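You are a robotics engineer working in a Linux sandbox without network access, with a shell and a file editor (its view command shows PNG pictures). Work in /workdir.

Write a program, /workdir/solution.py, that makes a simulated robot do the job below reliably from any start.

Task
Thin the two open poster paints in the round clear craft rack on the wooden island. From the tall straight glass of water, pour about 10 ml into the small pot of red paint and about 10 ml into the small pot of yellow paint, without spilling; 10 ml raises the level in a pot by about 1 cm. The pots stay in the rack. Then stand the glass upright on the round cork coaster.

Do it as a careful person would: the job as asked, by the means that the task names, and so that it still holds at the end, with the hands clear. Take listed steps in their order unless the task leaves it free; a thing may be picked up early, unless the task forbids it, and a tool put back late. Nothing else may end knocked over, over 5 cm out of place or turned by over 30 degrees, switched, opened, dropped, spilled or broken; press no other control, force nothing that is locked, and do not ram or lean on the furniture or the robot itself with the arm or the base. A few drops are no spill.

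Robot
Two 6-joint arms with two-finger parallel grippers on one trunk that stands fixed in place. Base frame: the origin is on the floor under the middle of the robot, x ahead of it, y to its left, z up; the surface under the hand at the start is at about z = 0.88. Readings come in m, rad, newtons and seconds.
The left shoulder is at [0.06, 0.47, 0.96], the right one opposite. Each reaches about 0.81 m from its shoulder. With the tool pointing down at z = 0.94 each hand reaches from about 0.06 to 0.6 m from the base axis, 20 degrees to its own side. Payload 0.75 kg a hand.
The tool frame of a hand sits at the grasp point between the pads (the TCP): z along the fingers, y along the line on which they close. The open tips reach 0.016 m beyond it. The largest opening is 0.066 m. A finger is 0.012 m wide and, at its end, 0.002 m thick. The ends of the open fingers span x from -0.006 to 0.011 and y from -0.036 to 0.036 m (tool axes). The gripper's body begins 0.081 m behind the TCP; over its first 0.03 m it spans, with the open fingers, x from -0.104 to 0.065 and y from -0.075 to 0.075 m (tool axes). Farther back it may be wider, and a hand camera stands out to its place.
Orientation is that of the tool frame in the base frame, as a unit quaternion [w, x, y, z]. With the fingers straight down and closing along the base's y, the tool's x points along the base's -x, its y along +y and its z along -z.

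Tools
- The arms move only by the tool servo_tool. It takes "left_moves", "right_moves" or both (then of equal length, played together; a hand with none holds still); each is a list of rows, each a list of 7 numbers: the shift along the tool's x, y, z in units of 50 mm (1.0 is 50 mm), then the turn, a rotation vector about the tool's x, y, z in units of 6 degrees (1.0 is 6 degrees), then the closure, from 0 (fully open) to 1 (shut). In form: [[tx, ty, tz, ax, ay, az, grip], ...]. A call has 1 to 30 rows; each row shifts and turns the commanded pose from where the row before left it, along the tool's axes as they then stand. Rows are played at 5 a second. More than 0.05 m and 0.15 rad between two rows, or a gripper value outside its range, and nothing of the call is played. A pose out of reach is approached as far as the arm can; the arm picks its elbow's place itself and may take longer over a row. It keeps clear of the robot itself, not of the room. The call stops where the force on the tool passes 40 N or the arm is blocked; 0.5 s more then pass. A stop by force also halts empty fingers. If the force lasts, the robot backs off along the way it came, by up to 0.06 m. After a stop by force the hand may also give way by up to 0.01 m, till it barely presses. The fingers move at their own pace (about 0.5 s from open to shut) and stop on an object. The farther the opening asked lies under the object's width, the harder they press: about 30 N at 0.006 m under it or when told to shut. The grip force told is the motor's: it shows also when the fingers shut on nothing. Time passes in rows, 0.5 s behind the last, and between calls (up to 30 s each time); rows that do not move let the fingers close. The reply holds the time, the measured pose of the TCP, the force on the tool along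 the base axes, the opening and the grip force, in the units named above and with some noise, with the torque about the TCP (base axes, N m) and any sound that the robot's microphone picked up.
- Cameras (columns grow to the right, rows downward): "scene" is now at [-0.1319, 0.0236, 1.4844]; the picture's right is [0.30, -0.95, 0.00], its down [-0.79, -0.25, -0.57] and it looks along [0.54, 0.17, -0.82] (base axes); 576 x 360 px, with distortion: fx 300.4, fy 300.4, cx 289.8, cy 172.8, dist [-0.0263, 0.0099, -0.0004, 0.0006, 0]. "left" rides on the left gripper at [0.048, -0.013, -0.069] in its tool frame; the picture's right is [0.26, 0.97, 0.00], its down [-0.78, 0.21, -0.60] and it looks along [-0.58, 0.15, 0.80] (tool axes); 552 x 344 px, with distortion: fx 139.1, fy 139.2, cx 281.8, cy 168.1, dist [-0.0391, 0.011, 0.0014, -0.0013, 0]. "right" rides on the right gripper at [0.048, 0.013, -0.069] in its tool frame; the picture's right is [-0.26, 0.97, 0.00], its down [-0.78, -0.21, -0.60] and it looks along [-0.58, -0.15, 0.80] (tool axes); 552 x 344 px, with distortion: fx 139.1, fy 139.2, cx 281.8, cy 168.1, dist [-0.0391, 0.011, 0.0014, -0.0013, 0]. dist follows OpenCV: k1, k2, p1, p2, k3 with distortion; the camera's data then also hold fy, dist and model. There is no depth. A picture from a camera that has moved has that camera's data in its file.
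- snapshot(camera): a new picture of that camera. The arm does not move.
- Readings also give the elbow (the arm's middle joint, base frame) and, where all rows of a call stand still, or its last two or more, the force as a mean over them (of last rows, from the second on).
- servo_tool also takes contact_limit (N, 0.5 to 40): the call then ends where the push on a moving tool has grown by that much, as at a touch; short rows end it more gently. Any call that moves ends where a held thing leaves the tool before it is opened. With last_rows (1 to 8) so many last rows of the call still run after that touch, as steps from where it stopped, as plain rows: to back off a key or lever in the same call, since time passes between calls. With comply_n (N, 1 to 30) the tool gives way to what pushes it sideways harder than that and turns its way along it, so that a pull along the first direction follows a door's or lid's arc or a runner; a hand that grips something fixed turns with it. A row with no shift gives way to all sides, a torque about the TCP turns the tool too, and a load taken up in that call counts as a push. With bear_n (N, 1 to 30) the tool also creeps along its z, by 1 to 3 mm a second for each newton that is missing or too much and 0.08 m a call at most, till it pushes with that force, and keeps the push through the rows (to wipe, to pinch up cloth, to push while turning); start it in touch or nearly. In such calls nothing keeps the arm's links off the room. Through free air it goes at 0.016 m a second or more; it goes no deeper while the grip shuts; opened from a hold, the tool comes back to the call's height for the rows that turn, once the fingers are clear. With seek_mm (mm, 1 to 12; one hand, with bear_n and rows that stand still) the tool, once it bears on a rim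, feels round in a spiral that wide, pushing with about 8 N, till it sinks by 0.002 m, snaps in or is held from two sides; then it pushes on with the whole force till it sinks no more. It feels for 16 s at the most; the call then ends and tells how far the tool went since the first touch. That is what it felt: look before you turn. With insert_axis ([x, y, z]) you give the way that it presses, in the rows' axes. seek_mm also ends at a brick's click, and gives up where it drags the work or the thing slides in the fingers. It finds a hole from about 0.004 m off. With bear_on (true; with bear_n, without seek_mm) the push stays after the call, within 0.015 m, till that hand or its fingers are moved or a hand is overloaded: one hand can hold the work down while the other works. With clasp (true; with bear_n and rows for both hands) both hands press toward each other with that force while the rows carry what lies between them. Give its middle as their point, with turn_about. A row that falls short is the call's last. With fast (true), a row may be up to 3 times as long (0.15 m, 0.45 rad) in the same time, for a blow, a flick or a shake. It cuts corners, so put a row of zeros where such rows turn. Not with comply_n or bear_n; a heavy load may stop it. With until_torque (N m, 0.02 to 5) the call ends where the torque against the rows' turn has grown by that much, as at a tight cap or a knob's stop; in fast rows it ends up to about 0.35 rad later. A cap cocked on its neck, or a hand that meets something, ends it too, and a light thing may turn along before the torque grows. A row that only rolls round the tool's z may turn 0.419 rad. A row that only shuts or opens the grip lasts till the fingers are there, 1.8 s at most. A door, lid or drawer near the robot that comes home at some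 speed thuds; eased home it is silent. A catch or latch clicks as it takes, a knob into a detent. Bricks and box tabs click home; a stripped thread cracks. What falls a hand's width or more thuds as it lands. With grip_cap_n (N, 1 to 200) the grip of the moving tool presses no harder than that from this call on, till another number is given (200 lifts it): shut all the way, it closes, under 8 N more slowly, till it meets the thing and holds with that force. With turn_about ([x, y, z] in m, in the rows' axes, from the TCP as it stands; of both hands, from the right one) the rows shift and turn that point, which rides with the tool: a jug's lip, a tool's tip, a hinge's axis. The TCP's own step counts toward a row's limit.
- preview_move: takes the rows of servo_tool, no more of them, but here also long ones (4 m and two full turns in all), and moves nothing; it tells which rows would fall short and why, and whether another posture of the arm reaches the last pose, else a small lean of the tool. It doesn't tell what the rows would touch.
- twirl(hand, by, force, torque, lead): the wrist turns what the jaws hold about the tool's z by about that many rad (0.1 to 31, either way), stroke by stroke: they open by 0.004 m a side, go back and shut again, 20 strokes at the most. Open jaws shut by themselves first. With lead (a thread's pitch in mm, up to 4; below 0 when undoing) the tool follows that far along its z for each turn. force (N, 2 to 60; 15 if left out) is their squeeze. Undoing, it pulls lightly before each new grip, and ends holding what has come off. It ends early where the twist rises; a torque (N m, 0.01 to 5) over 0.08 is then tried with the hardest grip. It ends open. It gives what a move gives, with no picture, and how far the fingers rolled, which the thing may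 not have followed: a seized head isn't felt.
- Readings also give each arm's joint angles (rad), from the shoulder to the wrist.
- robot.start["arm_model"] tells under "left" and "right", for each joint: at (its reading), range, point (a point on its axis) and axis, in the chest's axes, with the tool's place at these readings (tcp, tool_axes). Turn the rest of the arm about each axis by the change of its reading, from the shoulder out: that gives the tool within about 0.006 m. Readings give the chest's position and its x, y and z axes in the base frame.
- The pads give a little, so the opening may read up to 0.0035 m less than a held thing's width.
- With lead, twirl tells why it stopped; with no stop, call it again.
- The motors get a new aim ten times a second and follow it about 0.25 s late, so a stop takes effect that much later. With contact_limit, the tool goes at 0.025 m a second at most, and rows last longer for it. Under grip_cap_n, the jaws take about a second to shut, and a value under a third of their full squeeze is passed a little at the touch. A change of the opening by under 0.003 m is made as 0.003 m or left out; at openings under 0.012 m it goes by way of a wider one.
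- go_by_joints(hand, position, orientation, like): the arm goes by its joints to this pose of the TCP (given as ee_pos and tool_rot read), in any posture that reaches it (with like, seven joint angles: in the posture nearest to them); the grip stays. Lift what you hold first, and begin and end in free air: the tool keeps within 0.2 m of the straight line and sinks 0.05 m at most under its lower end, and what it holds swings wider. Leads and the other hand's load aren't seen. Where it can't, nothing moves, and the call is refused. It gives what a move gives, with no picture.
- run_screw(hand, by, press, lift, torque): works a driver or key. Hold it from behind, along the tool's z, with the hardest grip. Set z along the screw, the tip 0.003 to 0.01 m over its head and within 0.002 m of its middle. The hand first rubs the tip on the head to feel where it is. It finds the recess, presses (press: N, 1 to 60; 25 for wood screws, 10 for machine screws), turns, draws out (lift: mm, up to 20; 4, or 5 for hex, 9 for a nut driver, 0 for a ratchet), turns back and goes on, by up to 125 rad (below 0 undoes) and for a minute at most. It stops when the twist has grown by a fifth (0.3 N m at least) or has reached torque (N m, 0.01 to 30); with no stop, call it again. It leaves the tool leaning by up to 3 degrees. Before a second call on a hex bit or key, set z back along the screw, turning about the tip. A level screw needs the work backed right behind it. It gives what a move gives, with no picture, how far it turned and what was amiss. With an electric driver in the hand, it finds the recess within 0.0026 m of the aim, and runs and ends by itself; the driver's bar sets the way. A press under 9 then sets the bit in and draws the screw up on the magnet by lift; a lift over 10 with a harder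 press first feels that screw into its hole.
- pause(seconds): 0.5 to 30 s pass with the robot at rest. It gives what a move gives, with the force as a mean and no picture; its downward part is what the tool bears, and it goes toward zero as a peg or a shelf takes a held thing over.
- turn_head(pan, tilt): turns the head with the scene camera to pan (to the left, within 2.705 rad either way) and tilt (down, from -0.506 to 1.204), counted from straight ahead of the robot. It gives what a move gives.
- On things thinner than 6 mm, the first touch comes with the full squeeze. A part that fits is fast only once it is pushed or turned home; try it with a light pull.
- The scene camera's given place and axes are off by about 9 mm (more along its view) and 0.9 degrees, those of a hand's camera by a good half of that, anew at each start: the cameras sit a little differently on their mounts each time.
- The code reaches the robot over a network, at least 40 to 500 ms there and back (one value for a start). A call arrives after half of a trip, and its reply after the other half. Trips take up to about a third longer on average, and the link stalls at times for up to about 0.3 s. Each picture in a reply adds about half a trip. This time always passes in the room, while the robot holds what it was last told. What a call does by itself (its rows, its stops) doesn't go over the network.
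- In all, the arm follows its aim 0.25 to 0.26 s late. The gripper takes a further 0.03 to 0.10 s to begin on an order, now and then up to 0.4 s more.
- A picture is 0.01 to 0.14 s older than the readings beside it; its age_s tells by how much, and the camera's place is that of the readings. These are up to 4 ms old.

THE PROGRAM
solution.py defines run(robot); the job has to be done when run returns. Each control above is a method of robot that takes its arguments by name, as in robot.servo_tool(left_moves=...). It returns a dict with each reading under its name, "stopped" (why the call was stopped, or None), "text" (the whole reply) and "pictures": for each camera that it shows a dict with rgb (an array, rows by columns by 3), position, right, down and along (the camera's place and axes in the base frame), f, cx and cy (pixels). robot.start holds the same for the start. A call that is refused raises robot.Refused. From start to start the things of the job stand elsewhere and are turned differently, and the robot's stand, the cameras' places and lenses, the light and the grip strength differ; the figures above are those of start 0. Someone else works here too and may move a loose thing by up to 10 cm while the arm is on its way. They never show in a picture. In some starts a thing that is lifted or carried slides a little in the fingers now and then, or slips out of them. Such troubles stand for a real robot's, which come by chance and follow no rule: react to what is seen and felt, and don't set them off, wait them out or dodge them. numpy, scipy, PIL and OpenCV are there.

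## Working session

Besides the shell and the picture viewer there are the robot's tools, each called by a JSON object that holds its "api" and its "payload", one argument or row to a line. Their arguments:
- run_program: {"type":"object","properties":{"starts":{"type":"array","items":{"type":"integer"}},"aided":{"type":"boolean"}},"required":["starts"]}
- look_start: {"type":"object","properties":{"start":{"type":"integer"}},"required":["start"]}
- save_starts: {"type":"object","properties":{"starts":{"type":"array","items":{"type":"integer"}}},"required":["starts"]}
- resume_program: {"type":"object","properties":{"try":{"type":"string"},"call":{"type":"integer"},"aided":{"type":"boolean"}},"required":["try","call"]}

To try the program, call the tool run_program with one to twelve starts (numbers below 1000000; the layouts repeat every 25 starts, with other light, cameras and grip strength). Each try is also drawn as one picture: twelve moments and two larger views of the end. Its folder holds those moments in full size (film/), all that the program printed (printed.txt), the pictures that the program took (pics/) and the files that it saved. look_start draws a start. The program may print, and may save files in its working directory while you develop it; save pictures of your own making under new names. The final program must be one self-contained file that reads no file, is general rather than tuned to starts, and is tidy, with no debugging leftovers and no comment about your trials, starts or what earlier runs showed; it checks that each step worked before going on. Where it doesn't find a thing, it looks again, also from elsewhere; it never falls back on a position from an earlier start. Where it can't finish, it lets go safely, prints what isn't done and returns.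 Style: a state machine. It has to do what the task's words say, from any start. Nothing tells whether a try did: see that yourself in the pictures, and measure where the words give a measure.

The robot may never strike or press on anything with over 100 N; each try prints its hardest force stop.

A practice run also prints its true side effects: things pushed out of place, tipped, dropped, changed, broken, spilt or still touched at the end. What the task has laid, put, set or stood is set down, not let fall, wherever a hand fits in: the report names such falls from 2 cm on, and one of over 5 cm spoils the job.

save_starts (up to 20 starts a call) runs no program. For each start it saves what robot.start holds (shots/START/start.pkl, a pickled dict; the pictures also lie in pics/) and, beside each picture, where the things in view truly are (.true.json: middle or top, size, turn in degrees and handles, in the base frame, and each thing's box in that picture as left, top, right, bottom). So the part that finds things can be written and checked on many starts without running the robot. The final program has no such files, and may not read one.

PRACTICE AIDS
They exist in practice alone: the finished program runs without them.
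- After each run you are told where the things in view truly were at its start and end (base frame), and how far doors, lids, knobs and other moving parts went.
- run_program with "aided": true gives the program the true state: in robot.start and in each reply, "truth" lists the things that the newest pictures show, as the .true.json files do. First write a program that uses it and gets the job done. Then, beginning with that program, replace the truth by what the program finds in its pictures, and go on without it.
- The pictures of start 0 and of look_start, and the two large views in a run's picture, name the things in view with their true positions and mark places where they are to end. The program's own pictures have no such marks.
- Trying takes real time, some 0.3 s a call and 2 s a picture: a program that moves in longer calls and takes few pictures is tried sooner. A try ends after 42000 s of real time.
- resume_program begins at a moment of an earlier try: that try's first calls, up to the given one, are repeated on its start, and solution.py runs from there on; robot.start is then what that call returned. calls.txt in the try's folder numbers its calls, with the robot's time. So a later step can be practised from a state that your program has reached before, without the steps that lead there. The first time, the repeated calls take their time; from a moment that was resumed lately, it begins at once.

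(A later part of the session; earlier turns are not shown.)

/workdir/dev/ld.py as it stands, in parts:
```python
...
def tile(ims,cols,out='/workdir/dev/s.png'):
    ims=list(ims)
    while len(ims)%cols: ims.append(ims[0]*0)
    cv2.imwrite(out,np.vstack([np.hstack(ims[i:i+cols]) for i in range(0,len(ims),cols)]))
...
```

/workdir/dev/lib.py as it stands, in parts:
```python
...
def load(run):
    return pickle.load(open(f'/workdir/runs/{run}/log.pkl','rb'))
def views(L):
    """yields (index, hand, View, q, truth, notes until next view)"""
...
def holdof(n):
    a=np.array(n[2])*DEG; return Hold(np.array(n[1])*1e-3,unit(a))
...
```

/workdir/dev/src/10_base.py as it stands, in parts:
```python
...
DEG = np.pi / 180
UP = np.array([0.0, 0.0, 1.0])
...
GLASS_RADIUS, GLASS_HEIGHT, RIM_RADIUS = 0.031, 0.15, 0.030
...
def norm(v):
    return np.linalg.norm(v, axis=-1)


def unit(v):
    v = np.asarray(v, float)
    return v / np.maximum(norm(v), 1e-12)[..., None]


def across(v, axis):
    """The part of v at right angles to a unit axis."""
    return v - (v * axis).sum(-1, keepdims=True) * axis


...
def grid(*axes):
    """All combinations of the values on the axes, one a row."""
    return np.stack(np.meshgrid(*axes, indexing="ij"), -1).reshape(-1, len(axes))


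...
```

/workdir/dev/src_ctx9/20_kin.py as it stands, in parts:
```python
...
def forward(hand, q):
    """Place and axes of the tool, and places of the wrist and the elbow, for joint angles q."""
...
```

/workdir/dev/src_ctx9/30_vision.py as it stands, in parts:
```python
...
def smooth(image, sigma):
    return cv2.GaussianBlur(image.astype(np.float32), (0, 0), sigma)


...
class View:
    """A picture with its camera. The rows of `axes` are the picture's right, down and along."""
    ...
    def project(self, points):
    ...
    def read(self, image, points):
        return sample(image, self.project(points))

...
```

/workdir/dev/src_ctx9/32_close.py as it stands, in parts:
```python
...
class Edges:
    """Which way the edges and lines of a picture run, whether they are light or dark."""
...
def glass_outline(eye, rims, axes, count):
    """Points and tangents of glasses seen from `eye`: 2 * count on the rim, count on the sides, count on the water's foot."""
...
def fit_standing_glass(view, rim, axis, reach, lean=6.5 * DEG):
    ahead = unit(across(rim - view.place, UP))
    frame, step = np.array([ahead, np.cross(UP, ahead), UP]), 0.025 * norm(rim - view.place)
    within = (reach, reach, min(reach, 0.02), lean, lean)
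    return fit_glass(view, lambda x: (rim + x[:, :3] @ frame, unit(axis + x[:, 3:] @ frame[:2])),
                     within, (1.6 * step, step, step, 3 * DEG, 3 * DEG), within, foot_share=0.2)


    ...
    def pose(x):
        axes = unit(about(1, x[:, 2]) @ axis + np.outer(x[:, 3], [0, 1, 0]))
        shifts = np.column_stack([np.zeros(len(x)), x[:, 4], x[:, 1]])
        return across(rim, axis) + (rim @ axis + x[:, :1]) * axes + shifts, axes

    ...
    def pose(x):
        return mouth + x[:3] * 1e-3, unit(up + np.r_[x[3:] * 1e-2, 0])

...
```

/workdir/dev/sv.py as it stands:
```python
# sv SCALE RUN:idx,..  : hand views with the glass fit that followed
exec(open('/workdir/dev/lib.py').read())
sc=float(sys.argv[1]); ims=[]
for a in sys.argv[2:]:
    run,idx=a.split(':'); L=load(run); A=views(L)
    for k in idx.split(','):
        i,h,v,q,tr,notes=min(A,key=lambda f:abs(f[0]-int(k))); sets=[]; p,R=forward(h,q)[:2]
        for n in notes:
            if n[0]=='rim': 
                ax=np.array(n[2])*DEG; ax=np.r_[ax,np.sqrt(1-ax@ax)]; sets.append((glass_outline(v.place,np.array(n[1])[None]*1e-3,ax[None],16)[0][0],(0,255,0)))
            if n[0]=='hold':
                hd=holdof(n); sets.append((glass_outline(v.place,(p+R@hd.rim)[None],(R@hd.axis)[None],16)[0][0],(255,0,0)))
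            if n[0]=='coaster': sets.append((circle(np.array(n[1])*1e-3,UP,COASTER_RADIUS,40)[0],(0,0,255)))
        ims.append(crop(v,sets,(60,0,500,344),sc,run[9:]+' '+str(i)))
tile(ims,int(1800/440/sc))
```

View /workdir/dev/s.png

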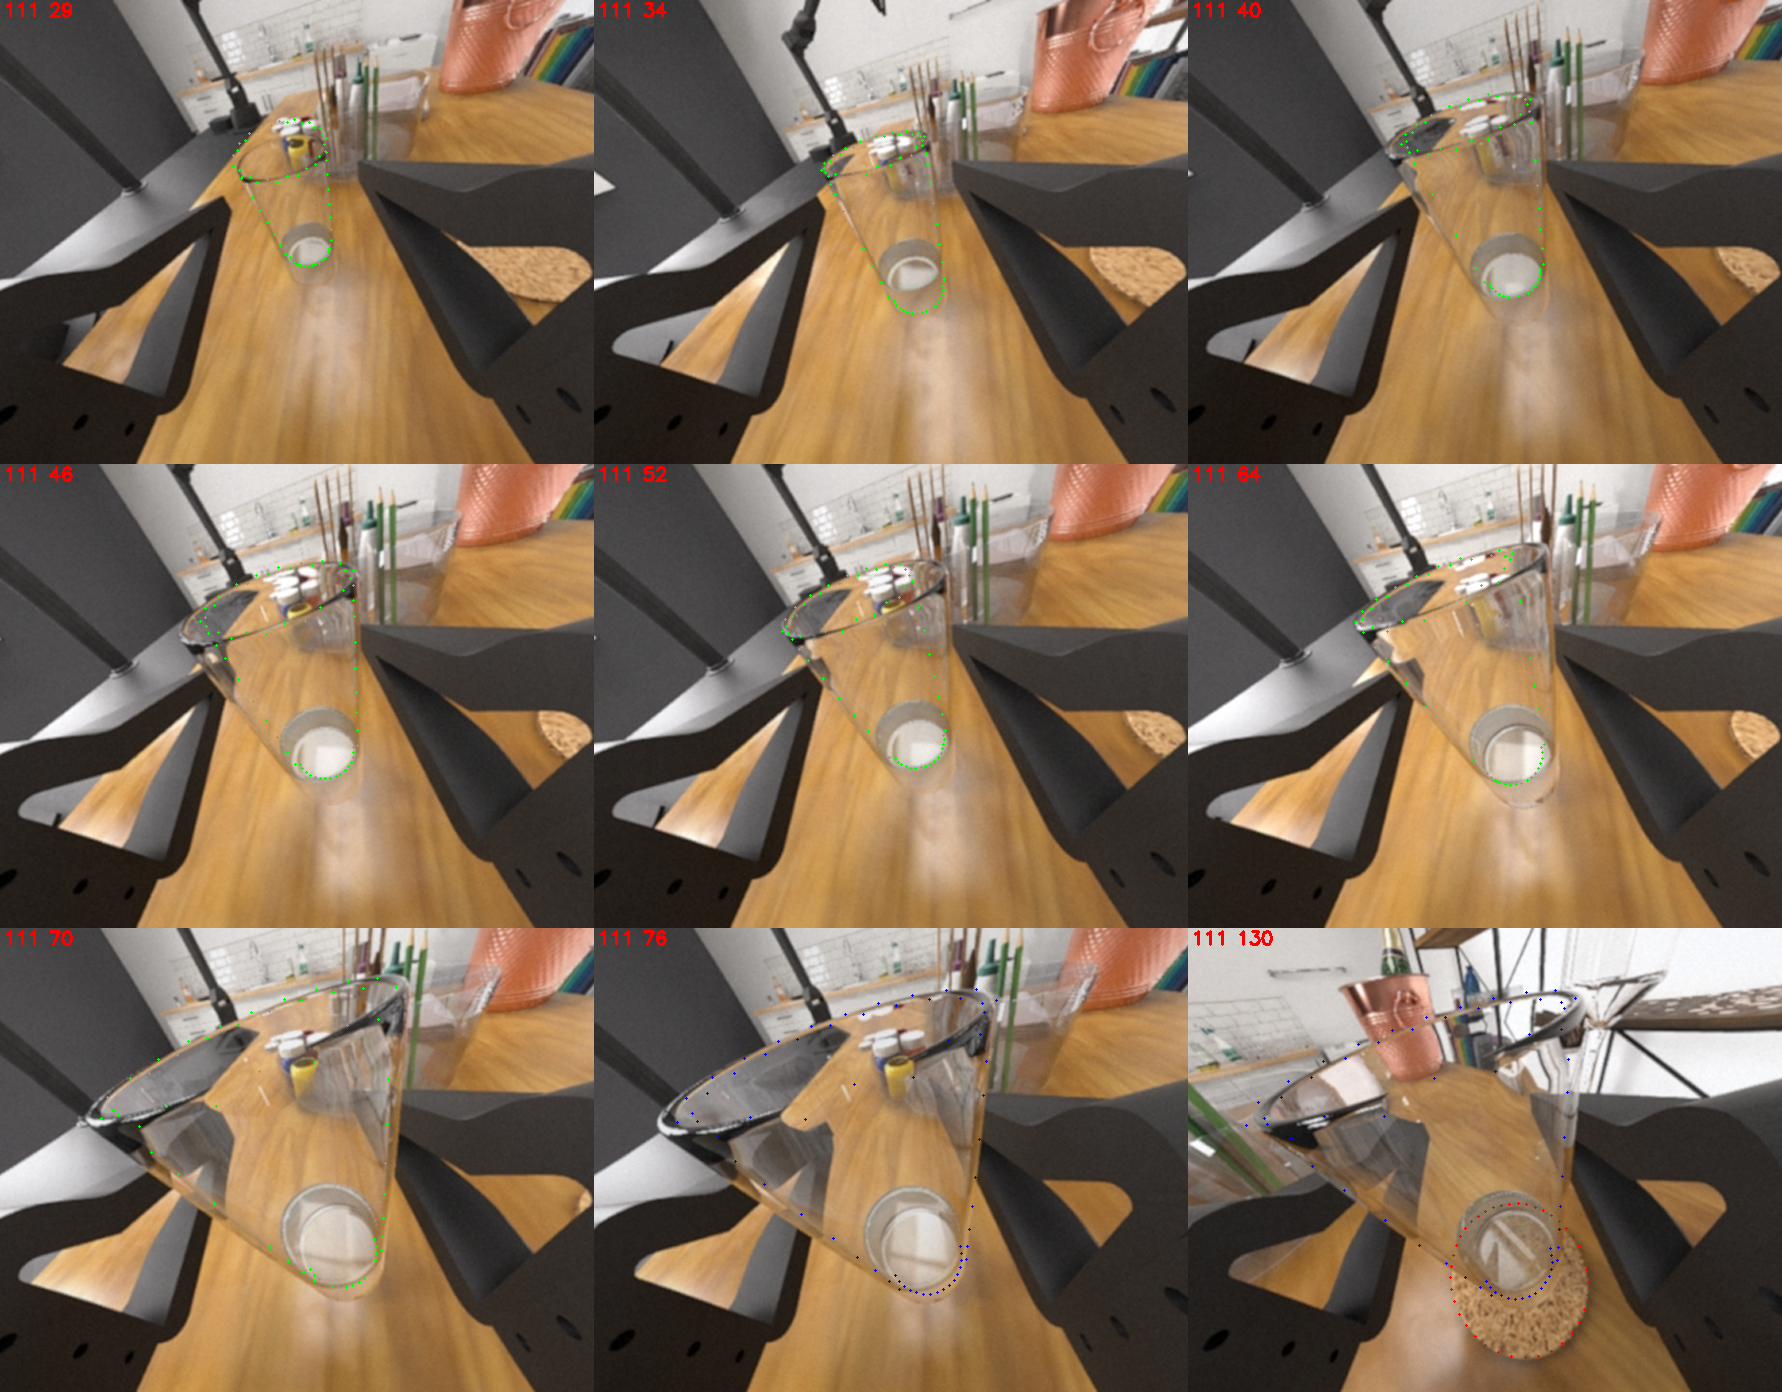

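```bash
cd /workdir/dev && grep -h " mount " ../runs/02[2-5]*/say.txt | awk '{print $5,$6,$7,$8,$9}' | tr -d '[]' | awk '{printf "%d ",$2+.5}' | tr ' ' '\n' | sort -n | uniq -c | tr '\n' ';'; python sv.py 1.35 025_start111:138,153,163 025_start119:77,125,161,197,230,262
```

```text
      1 37;      2 41;      3 42;      2 43;      3 44;      3 45;      1 46;      3 47;      5 48;      5 49;      4 50;      5 51;      3 53;      1 54;
```

View /workdir/dev/s.png

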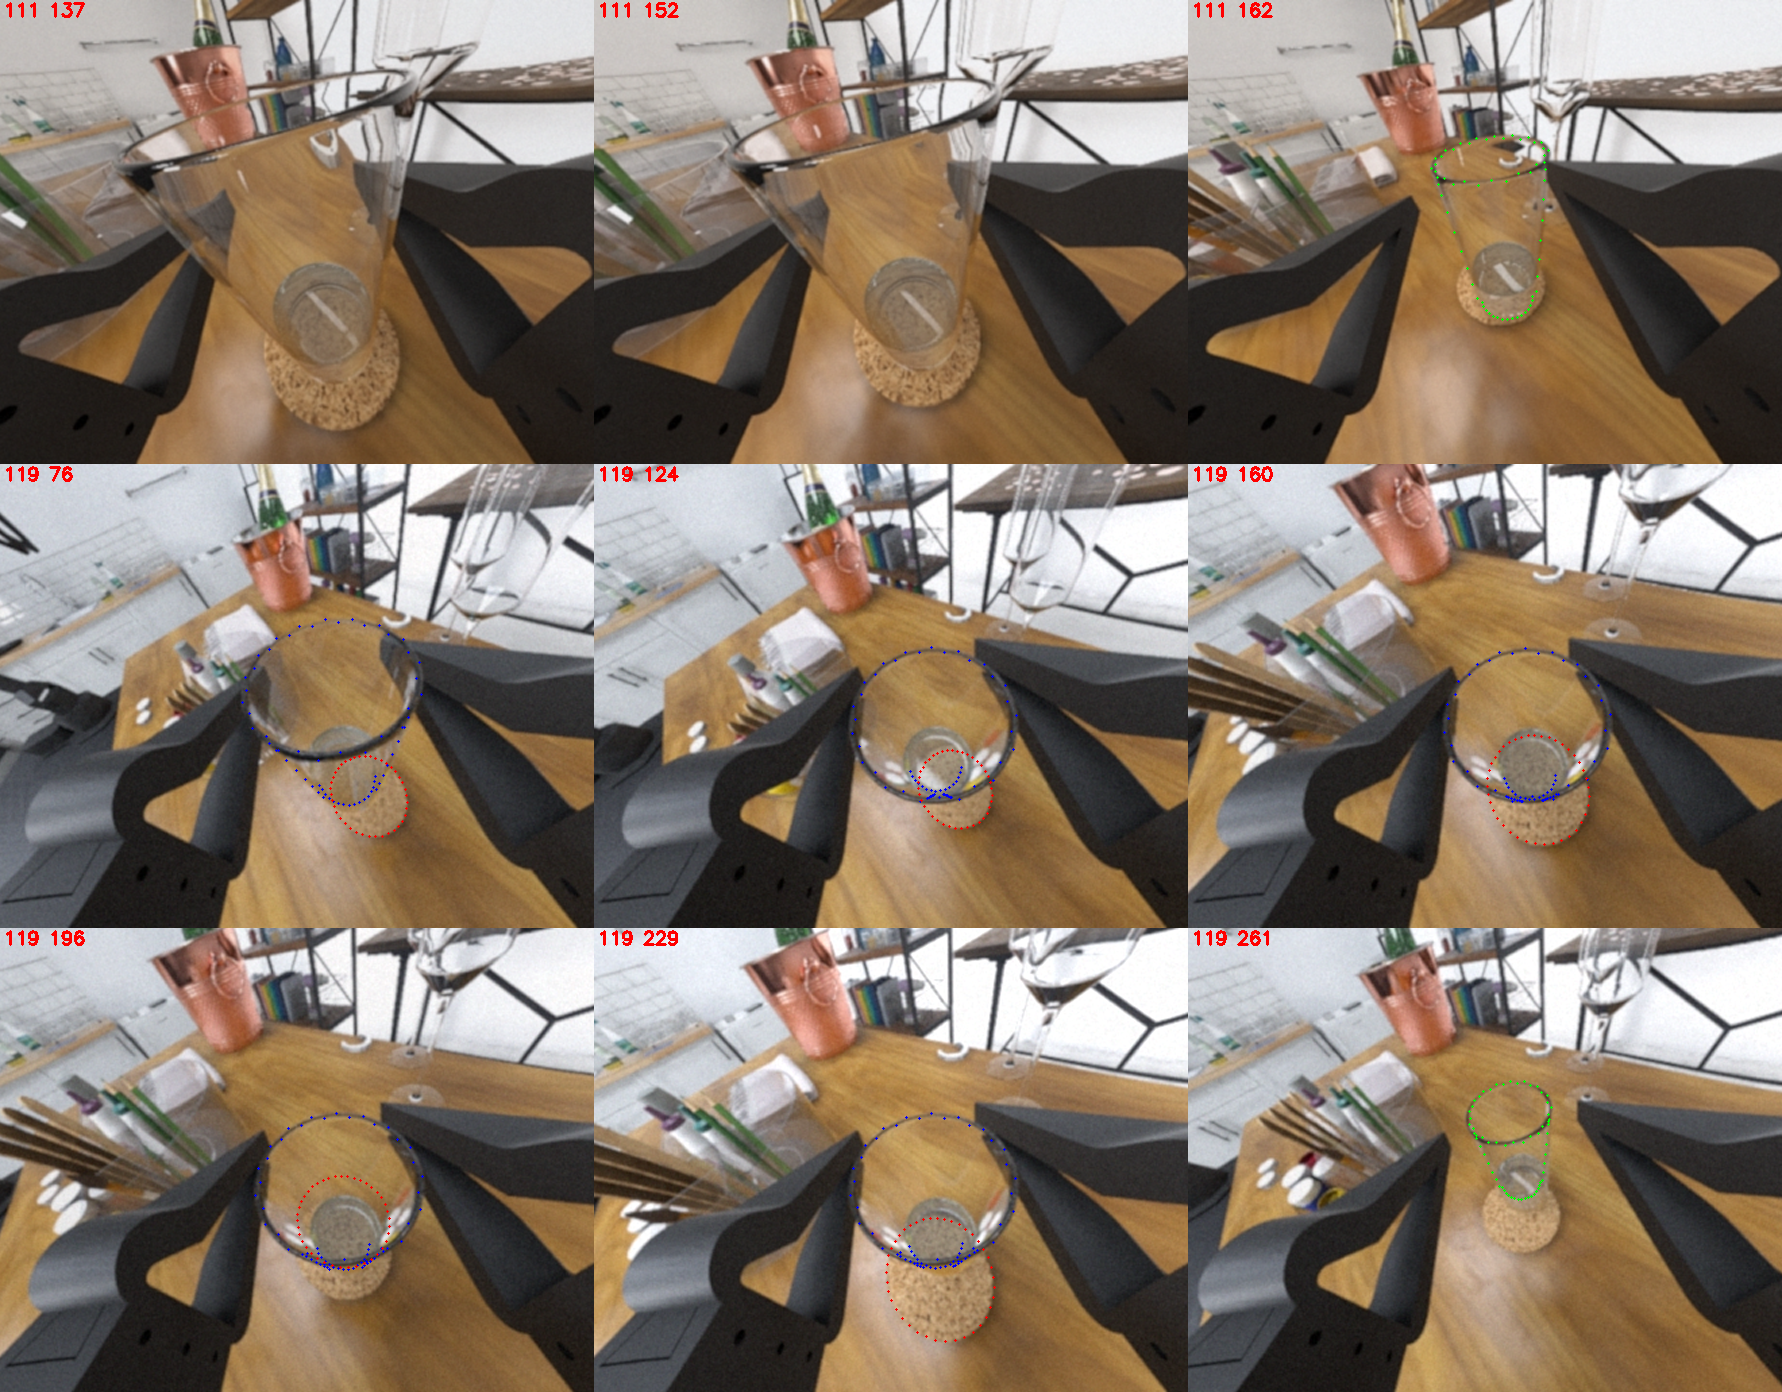

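```bash
cd /workdir/dev && cat > tk.py <<'EOF'
import sys,glob,numpy as np
for f in sorted(sum((glob.glob('/workdir/runs/%s*/say.txt'%p) for p in sys.argv[1:]),[])):
    mount={}; st=None; R=[]; hand=None; out=[]
    for l in open(f):
        w=l.replace('[',' ').replace(']',' ').split()
        if len(w)<4: continue
        if w[3]=='mount': mount[w[4]]=(float(w[5]),float(w[7]))
        if w[3]=='play': hand=w[4]
        if w[3]=='STATE':
            if st=='take' and len(R)>2:
                R=np.array(R); d=np.linalg.norm(np.diff(R[:,:3],axis=0),axis=1)
                if d[1:].max()>4.5: print(f.split('/')[-2],hand[0],'mount %.0f %.0f'%mount[hand],'jumps',np.round(d).astype(int),'scores',np.round(R[:,3]*100).astype(int))
                N=globals().get('N',0)+1
            st=w[4]; R=[]
        if w[3]=='rim' and st=='take': R.append([float(x) for x in w[4:7]]+[float(w[9])])
print(N)
EOF
python tk.py 022 024 025
```

```text
022_start1 r mount 49 -67 jumps [17  1  1  1 10  5] scores [39 43 39 40 41 45 51]
022_start1 r mount 49 -67 jumps [3 1 1 6] scores [52 50 50 52 53]
022_start1 r mount 49 -67 jumps [2 1 1 1 1 5] scores [50 49 50 50 51 54 53]
022_start7 r mount 54 -73 jumps [1 2 3 2 5 3] scores [45 37 42 41 41 46 49]
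022_start7 r mount 54 -73 jumps [2 4 5 1 2 2] scores [47 50 48 48 48 51 52]
022_start8 r mount 44 -69 jumps [9 4 3 5] scores [44 40 39 42 44]
024_start100 r mount 48 -71 jumps [1 1 1 5 3] scores [47 48 48 48 51 53]
024_start103 r mount 45 -66 jumps [20  4  6  8  3  3] scores [47 45 39 45 41 51 49]
024_start103 r mount 45 -66 jumps [ 7 12  8  5] scores [53 48 52 50 55]
024_start106 r mount 43 -72 jumps [ 1 15  5  9] scores [34 35 32 35 41]
024_start109 r mount 42 -64 jumps [1 1 2 5] scores [37 35 39 39 43]
024_start111 r mount 41 -67 jumps [12  9 15  4  6] scores [46 43 43 46 45 37]
024_start113 r mount 51 -66 jumps [1 1 5 4] scores [55 56 60 61 64]
024_start113 l mount 44 -64 jumps [24 12  6  6  3  2  2] scores [53 51 60 60 62 62 61 56]
024_start113 r mount 51 -66 jumps [2 6 1 1 3] scores [51 52 56 58 59 60]
024_start114 r mount 53 -72 jumps [1 1 6 3] scores [49 51 53 56 56]
024_start116 r mount 47 -82 jumps [2 1 0 5] scores [43 45 46 45 48]
025_start103 r mount 45 -66 jumps [14 12  4  3] scores [47 43 52 49 57]
025_start111 r mount 41 -67 jumps [14 12  5 12  7  7  6] scores [46 40 42 45 44 47 45 48]
025_start116 r mount 49 -67 jumps [2 2 5 4 2] scores [51 50 51 50 52 50]
54
```

```bash
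cd /workdir/dev && cat > takes.py <<'EOF'
# collects the frames of every take: (run, [(view, rim_before, axis_before, rim, axis, score)...], first hold)
exec(open('/workdir/dev/lib.py').read())
T=[]
for r in sorted(sum((glob.glob('/workdir/runs/%s*/log.pkl'%p) for p in sys.argv[1:]),[])):
    run=r.split('/')[-2]; L=load(run); A={a[0]:a for a in views(L)}; cur=None; mount={}
    for i,e in enumerate(L):
        if e[0]=='note' and e[1][0]=='STATE':
            if cur and len(cur['f'])>3: T.append(cur)
            cur=dict(run=run,f=[],hold=None) if e[1][1]=='take' else None
        if i+1 in A and cur is not None:
            _,h,v,q,tr,notes=A[i+1]
            for n in notes:
                if n[0]=='rim':
                    ax=np.array(n[2])*DEG; cur['f'].append(dict(i=i+1,h=h,pic=v.picture,place=v.place,axes=v.axes,q=q,rim=np.array(n[1])*1e-3,ax=np.r_[ax,np.sqrt(1-ax@ax)],s=n[3]))
                if n[0]=='hold' and cur['hold'] is None: cur['hold']=dict(rim=holdof(n).rim,axis=holdof(n).axis,q=q)
pickle.dump(T,open('takes.pkl','wb')); print(len(T),sum(len(t['f']) for t in T))
EOF
python takes.py 022 024 025; cat ld.py | head -30
cat > t1.py <<'EOF'
exec(open('/workdir/dev/lib.py').read())
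T=pickle.load(open('takes.pkl','rb'))
t=[t for t in T if t['run']=='025_start111'][0]
ims=[]
for f in t['f'][:6]:
    v=View(f['pic'],f['place'],f['axes']); E=Edges(v)
    u=smooth(E.field,1.2); mag=np.hypot(u[...,0],u[...,1])
    x0,y0=(v.project(f['rim'])+[-90,-40]).astype(int)
    a=cv2.resize(v.rgb[y0:y0+190,x0:x0+170,::-1],None,fx=3.4,fy=3.4,interpolation=cv2.INTER_CUBIC)
    ims.append(a[...,::-1].copy())
tile(ims,3)
EOF
python t1.py
```

```text
54 308
import sys,time,pickle,json,glob; sys.path.insert(0,'/workdir/dev')
for _f in sorted(glob.glob('/workdir/dev/src/[1-5]*.py')): exec(open(_f).read())
from layouts import layout
np.set_printoptions(precision=1,suppress=True,linewidth=200)
def loadpic(f):
    d=json.load(open(f.replace('.png','.json'))); d['rgb']=cv2.imread(f)[...,::-1].copy(); return d
def draw(view,sets,scale=2):
    im=cv2.resize(view.rgb[...,::-1],None,fx=scale,fy=scale,interpolation=cv2.INTER_CUBIC)
    for X,c in sets:
        for u in view.project(np.atleast_2d(X)): cv2.circle(im,tuple(((u+0.5)*scale).astype(int)),1,c,-1)
    return im
def tile(ims,cols,out='/workdir/dev/s.png'):
    ims=list(ims)
    while len(ims)%cols: ims.append(ims[0]*0)
    cv2.imwrite(out,np.vstack([np.hstack(ims[i:i+cols]) for i in range(0,len(ims),cols)]))
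def note(*a): pass
```

View /workdir/dev/s.png

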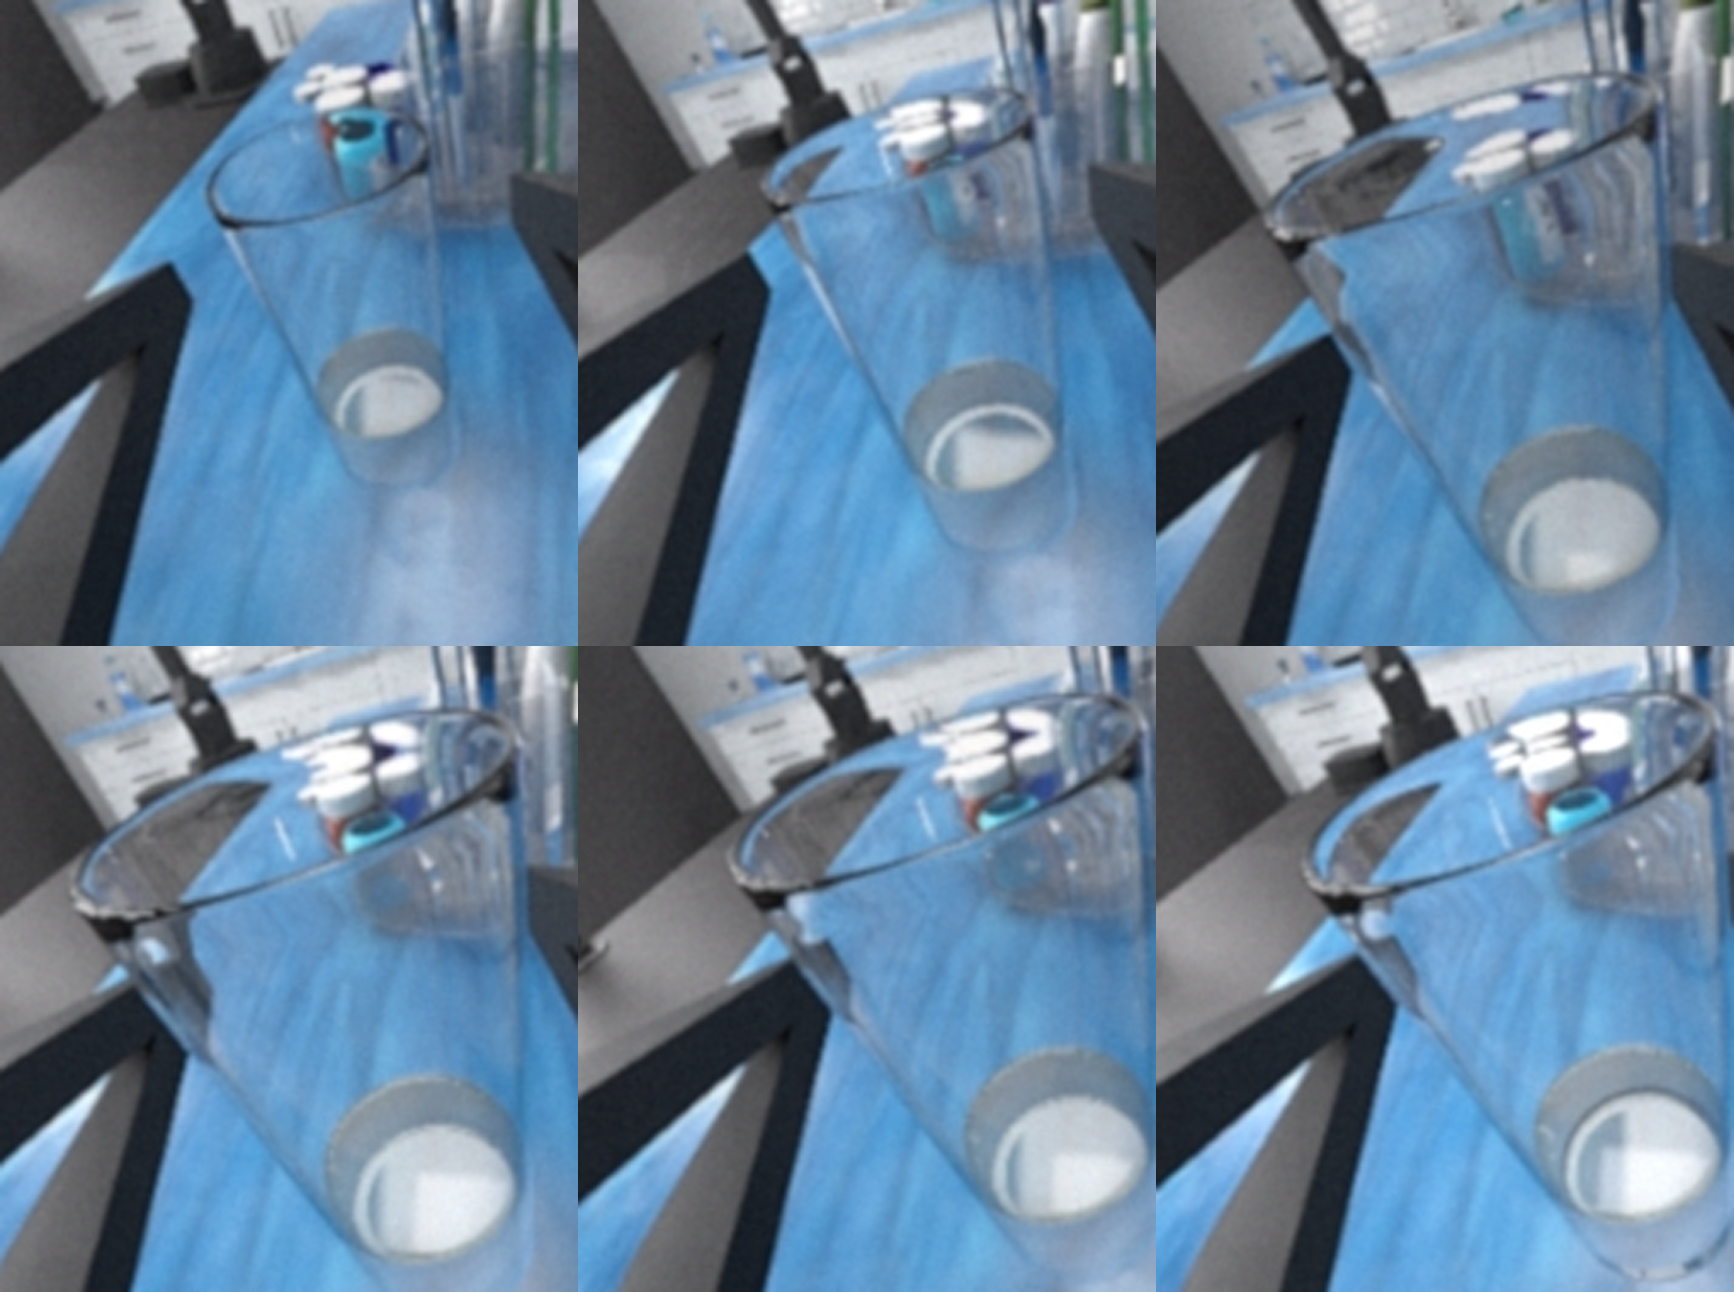

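```bash
cd /workdir/dev && cat > t2.py <<'EOF'
exec(open('/workdir/dev/lib.py').read())
import multiprocessing as mp
T=pickle.load(open('takes.pkl','rb'))
mode=sys.argv[1]; SH=float(sys.argv[2]); WR=float(sys.argv[3]) if len(sys.argv)>3 else 0.028
def fit_glass2(view, pose, reach, steps, spread, water_share):
    edges, rng = Edges(view), np.random.default_rng(0)
    def agreement(rims, axes, blur, count):
        pts,tan=glass_outline(view.place, rims, axes, count)
        agree, sight = edges.agreement(pts[:,:3*count],tan[:,:3*count], blur), view.place - rims
        rim = agree[:, :2 * count].mean(1) * np.clip((unit(sight) * axes).sum(1) / 0.14, 0, 1)
        share = 0.35 * np.clip(2 * norm(across(sight, axes)) / GLASS_RADIUS - 2.2, 0, 1)
        sides = agree[:, 2 * count:3 * count].mean(1)
        total=(1 - share) * rim + share * sides
        if not water_share: return total
        ring_=(pts[:,:2*count:2]-rims[:,None])*WR/RIM_RADIUS+rims[:,None]
        L=np.arange(0.094,0.126,blur*0.003)
        good=np.argsort(-total)[:max(400,len(total)//8)]
        w=np.zeros(len(total)); W=np.array([edges.agreement(ring_[good]-d*axes[good,None],tan[good,:2*count:2],blur).mean(1) for d in L]); w[good]=W.max(0)
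        global LV; LV=L[W[:,0].argmax()],W[:,0].max()
        return (1 - water_share) * total + water_share * w
    def best(trials, blur, count, keep):
        parts = np.array_split(trials, len(trials) // 3000 + 1)
        scores = np.concatenate([agreement(*pose(part), blur, count) for part in parts])
        return trials[np.argsort(0.01 * ((trials / spread) ** 2).sum(1) - scores)[:keep]]
    trials = best(grid(*[np.arange(-(r // s), r // s + 1) * s for r, s in zip(reach, steps)]), 2.5, 14, 40)
    for k, (blur, keep) in enumerate(((2.0, 30), (1.5, 20), (1.2, 15), (1.2, 10), (1.2, 10), (1.2, 10))):
        trials = np.repeat(trials, 400 // len(trials), 0)
        trials = best(trials + 0.5 * 0.7 ** k * np.array(steps) * rng.normal(size=trials.shape), blur, 32, keep)
    rims, axes = pose(np.median(trials, 0)[None])
    return rims[0], axes[0], agreement(rims, axes, 1.2, 32)[0]
LV=(0,0)
if mode=='new': fit_glass=lambda v,p,r,s,sp,foot_share: fit_glass2(v,p,r,s,sp,SH)
def one(t):
    rim,ax=t['f'][0]['rim'],UP; R=[]; S=[]; A=[]; Lv=[]
    for k,f in enumerate(t['f']):
        v=View(f['pic'],f['place'],f['axes'])
        rim,a,s=fit_standing_glass(v,rim,ax,0.018); ax=unit(ax+a); R.append(rim); S.append(s); A.append(a); Lv.append(LV)
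    d=norm(np.diff(R,axis=0))*1e3; da=norm(np.diff(A,axis=0))/DEG; e=np.zeros(3); ea=0
    if t['hold']:
        p,Rr=forward(f['h'],f['q'])[:2]; e=((rim-p)@Rr-t['hold']['rim'])*1e3; ea=(ax@Rr-t['hold']['axis'])[2]/DEG
    return t['run'],d,da,np.array(S),e,ea,np.array(Lv)
sel=T if len(sys.argv)<5 else [t for t in T if t['run'][9:] in sys.argv[4].split(',')]
t0=time.time()
with mp.Pool(2) as pool: res=pool.map(one,sel,1)
for r,d,da,S,e,ea,Lv in res:
    if d.max()>4.5 or len(sys.argv)>4: print(r,'jumps',np.round(d).astype(int),'scores',np.round(S*100).astype(int),'hold',e,'lv',np.round(Lv[:,0]*1e3).astype(int),np.round(Lv[:,1]*100).astype(int))
D=np.concatenate([r[1] for r in res]); DA=np.concatenate([r[2] for r in res]); S=np.concatenate([r[3] for r in res]); E=np.array([r[4] for r in res])
print(mode,SH,'jump med %.2f p90 %.1f n>5 %d; axis med %.2f p90 %.1f; score min %.2f p5 %.2f med %.2f'%(np.median(D),np.percentile(D,90),(D>5).sum(),np.median(DA),np.percentile(DA,90),S.min(),np.percentile(S,5),np.median(S)),'hold diff',E.mean(0),E.std(0),'axis %.1f+-%.1f'%(np.mean([r[5] for r in res]),np.std([r[5] for r in res])),'t %.0f'%(time.time()-t0))
EOF
export OMP_NUM_THREADS=1 OPENBLAS_NUM_THREADS=1; python t2.py new 0.2 0.028 111,103,106,113; python t2.py new 0 0.028 111,103,106,113
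```

```text
024_start103 jumps [1 2 1 1 1 1] scores [52 51 50 52 51 57 49] hold [-0.3  0.3 -2.3] lv [101 101 101 101 101 101 101] [59 56 64 61 61 68 68]
024_start103 jumps [3 1 1 1 2] scores [56 56 56 57 58 55] hold [0.7 0.6 1.8] lv [101 101 101 101 101 101] [48 41 44 44 48 40]
024_start103 jumps [3 2 1 3] scores [57 53 55 55 57] hold [ 0.2 -2.6  0.3] lv [108 105 105 105 105] [53 57 60 57 59]
024_start106 jumps [2 1 4 1] scores [36 38 39 45 44] hold [ 1.   3.8 -1.4] lv [94 98 94 94 94] [47 47 50 51 56]
024_start106 jumps [2 1 1 2] scores [55 53 53 50 51] hold [ 1.1 -0.3  1.9] lv [94 94 94 94 94] [49 45 42 42 40]
024_start111 jumps [ 3  8 11  6 12] scores [52 46 48 51 52 39] hold [-3.3 -0.4  3.7] lv [105  98  98  98  98 123] [61 57 59 53 60 50]
024_start113 jumps [1 1 1 1] scores [58 61 64 64 65] hold [ 0.1 -0.4  0.1] lv [98 98 98 98 98] [43 46 48 49 55]
024_start113 jumps [1 2 1 2] scores [58 58 61 60 59] hold [-0.3 -0.9  0.3] lv [94 98 98 98 94] [46 48 44 47 44]
024_start113 jumps [24 12  6  6  2  2  2] scores [50 46 59 60 62 60 62 57] hold [ 0.6 -1.3  1.1] lv [98 94 94 94 98 94 98 94] [45 47 43 43 45 44 50 37]
024_start113 jumps [2 1 1 0 1] scores [54 57 58 60 61 62] hold [-1.   1.6  0.6] lv [101 101 101 101 101 101] [47 52 44 45 48 54]
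025_start103 jumps [1 2 1 2] scores [53 51 55 56 57] hold [ 0.6  0.8 -0.7] lv [101 101 101 101 101] [45 49 52 54 62]
025_start111 jumps [3 1 1 1 8 9 6] scores [48 48 47 48 48 52 52 48] hold [ 0.5 -0.1  2.2] lv [101  98  98  98  98  98  98 101] [52 54 58 60 60 57 52 49]
new 0.2 jump med 1.68 p90 7.7 n>5 11; axis med 0.51 p90 2.5; score min 0.36 p5 0.41 med 0.55 hold diff [-0.   0.1  0.6] [1.2 1.5 1.6] axis 0.6+-1.1 t 70
024_start103 jumps [0 2 1 1 1 3] scores [50 50 47 50 48 54 46] hold [-0.7 -2.  -2.3] lv [0 0 0 0 0 0 0] [0 0 0 0 0 0 0]
024_start103 jumps [3 1 1 1 2] scores [58 60 59 61 61 58] hold [0.7 0.6 1.7] lv [0 0 0 0 0 0] [0 0 0 0 0 0]
024_start103 jumps [3 2 4 3] scores [58 52 54 54 57] hold [-0.3 -2.6  0.7] lv [0 0 0 0 0] [0 0 0 0 0]
024_start106 jumps [2 2 3 1] scores [34 36 37 43 42] hold [ 0.8  1.7 -1.9] lv [0 0 0 0 0] [0 0 0 0 0]
024_start106 jumps [3 1 1 1] scores [56 55 56 52 54] hold [ 1.1 -0.4  1.9] lv [0 0 0 0 0] [0 0 0 0 0]
024_start111 jumps [ 4  8 11  6 13] scores [50 43 45 51 50 38] hold [4.  0.1 5.5] lv [0 0 0 0 0 0] [0 0 0 0 0 0]
024_start113 jumps [1 1 1 1] scores [62 65 68 68 67] hold [ 0.1 -0.4  0.1] lv [0 0 0 0 0] [0 0 0 0 0]
024_start113 jumps [1 2 1 2] scores [61 61 65 63 63] hold [-0.3 -0.9  0.4] lv [0 0 0 0 0] [0 0 0 0 0]
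024_start113 jumps [24 12  6  6  2  2  2] scores [52 47 63 65 67 65 65 62] hold [ 0.6 -1.3  1.2] lv [0 0 0 0 0 0 0 0] [0 0 0 0 0 0 0 0]
024_start113 jumps [2 1 1 0 1] scores [55 58 61 63 65 65] hold [-1.   1.6  0.6] lv [0 0 0 0 0 0] [0 0 0 0 0 0]
025_start103 jumps [1 1 1 2] scores [55 52 56 57 57] hold [0.3 1.  0.5] lv [0 0 0 0 0] [0 0 0 0 0]
025_start111 jumps [3 3 4 1 8 9 6] scores [47 47 44 45 45 51 51 48] hold [ 0.5 -0.1  2.3] lv [0 0 0 0 0 0 0 0] [0 0 0 0 0 0 0 0]
new 0.0 jump med 1.87 p90 7.7 n>5 11; axis med 0.60 p90 2.6; score min 0.34 p5 0.40 med 0.55 hold diff [ 0.5 -0.2  0.9] [1.2 1.3 1.9] axis 0.3+-1.1 t 55
```

```bash
cd /workdir/dev && export OMP_NUM_THREADS=1 OPENBLAS_NUM_THREADS=1; sed -i 's/np.arange(0.094,0.126/np.arange(0.086,0.122/' t2.py; python t2.py new 0.25 0.028 | cut -c1-190; grep -n -E " (rim|STATE|aside|sight|TROUBLE) " ../runs/024_start113/say.txt | awk '/STATE take/{n++} n==3' | head -22 | cut -c1-120
```

```text
022_start4 jumps [8 2 3 2] scores [54 52 52 57 59] hold [-0.2  1.2 -0.7] lv [104 100 104 104 104] [53 54 53 65 69]
022_start8 jumps [6 2 2 2] scores [45 46 47 48 48] hold [-1.7  1.1 -1.5] lv [100 100 100 104 104] [45 52 55 61 60]
024_start111 jumps [ 4  7 12  6 11] scores [53 46 49 51 52 40] hold [-3.3 -0.2  3.4] lv [104 100  97  97  97  90] [62 56 60 54 60 52]
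024_start113 jumps [25 12  6  6  2  2  2] scores [50 47 58 59 62 59 61 55] hold [ 0.6 -1.4  0.9] lv [97 93 93 93 97 97 97 93] [46 48 43 43 45 43 51 38]
025_start111 jumps [4 1 1 1 8 9 4] scores [48 48 48 49 49 52 52 48] hold [ 0.8  2.1 -0.4] lv [100 100  97  97  97  97  97  97] [53 52 58 61 60 57 54 59]
new 0.25 jump med 1.47 p90 2.9 n>5 12; axis med 0.44 p90 1.1; score min 0.37 p5 0.47 med 0.55 hold diff [-0.   0.1  0.2] [1.  1.5 1. ] axis 0.5+-0.8 t 239
200: 219.1  732 #349 STATE take
204: 223.7  740 #356 sight [15.775 11.294  7.979] [-4.327  1.777] 0.639 True
208: 229.4  750 #363 rim [ 312.083  -92.104 1035.522] [-1.96  1.21] 0.529 True
210: 233.5  760 #368 rim [ 298.769 -111.733 1039.237] [-6.088 -7.032] 0.508 True
211: 233.5  760 #369 aside [-36.613  23.588  43.993]
213: 237.6  842 #374 rim [ 308.68  -104.269 1037.883] [-3.477 -4.744] 0.595 True
214: 237.6  842 #375 aside [-15.171  -3.762  28.31 ]
216: 239.9  848 #380 rim [ 311.632  -99.356 1036.962] [-2.289 -2.746] 0.604 True
217: 239.9  848 #381 aside [-10.059  -2.843  27.161]
219: 242.2  855 #386 rim [ 312.761  -94.109 1034.866] [-2.515  0.649] 0.616 True
220: 242.2  855 #387 aside [-9.033 -2.438 27.729]
222: 244.9  862 #392 rim [ 310.235  -93.892 1034.725] [-2.615  0.493] 0.625 True
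223: 244.9  862 #393 aside [-8.058  0.755 28.41 ]
225: 247.4  870 #398 rim [ 311.559  -92.112 1034.058] [-2.248  0.477] 0.609 True
226: 247.4  870 #399 aside [-6.672 -0.911 16.395]
228: 250.7  881 #404 rim [ 311.82   -91.019 1032.907] [-1.896 -0.035] 0.563 True
229: 250.7  881 #405 aside [-2.148 -1.325 -3.094]
236: 261.6  915 #421 STATE choose
237: 261.6  915 #422 STATE aim
243: 270.9  944 #432 sight pot [-18.597 -18.149   8.189] 0.744
263: 284.9  989 #466 STATE read_level
267: 284.9  991 #472 STATE pour
```

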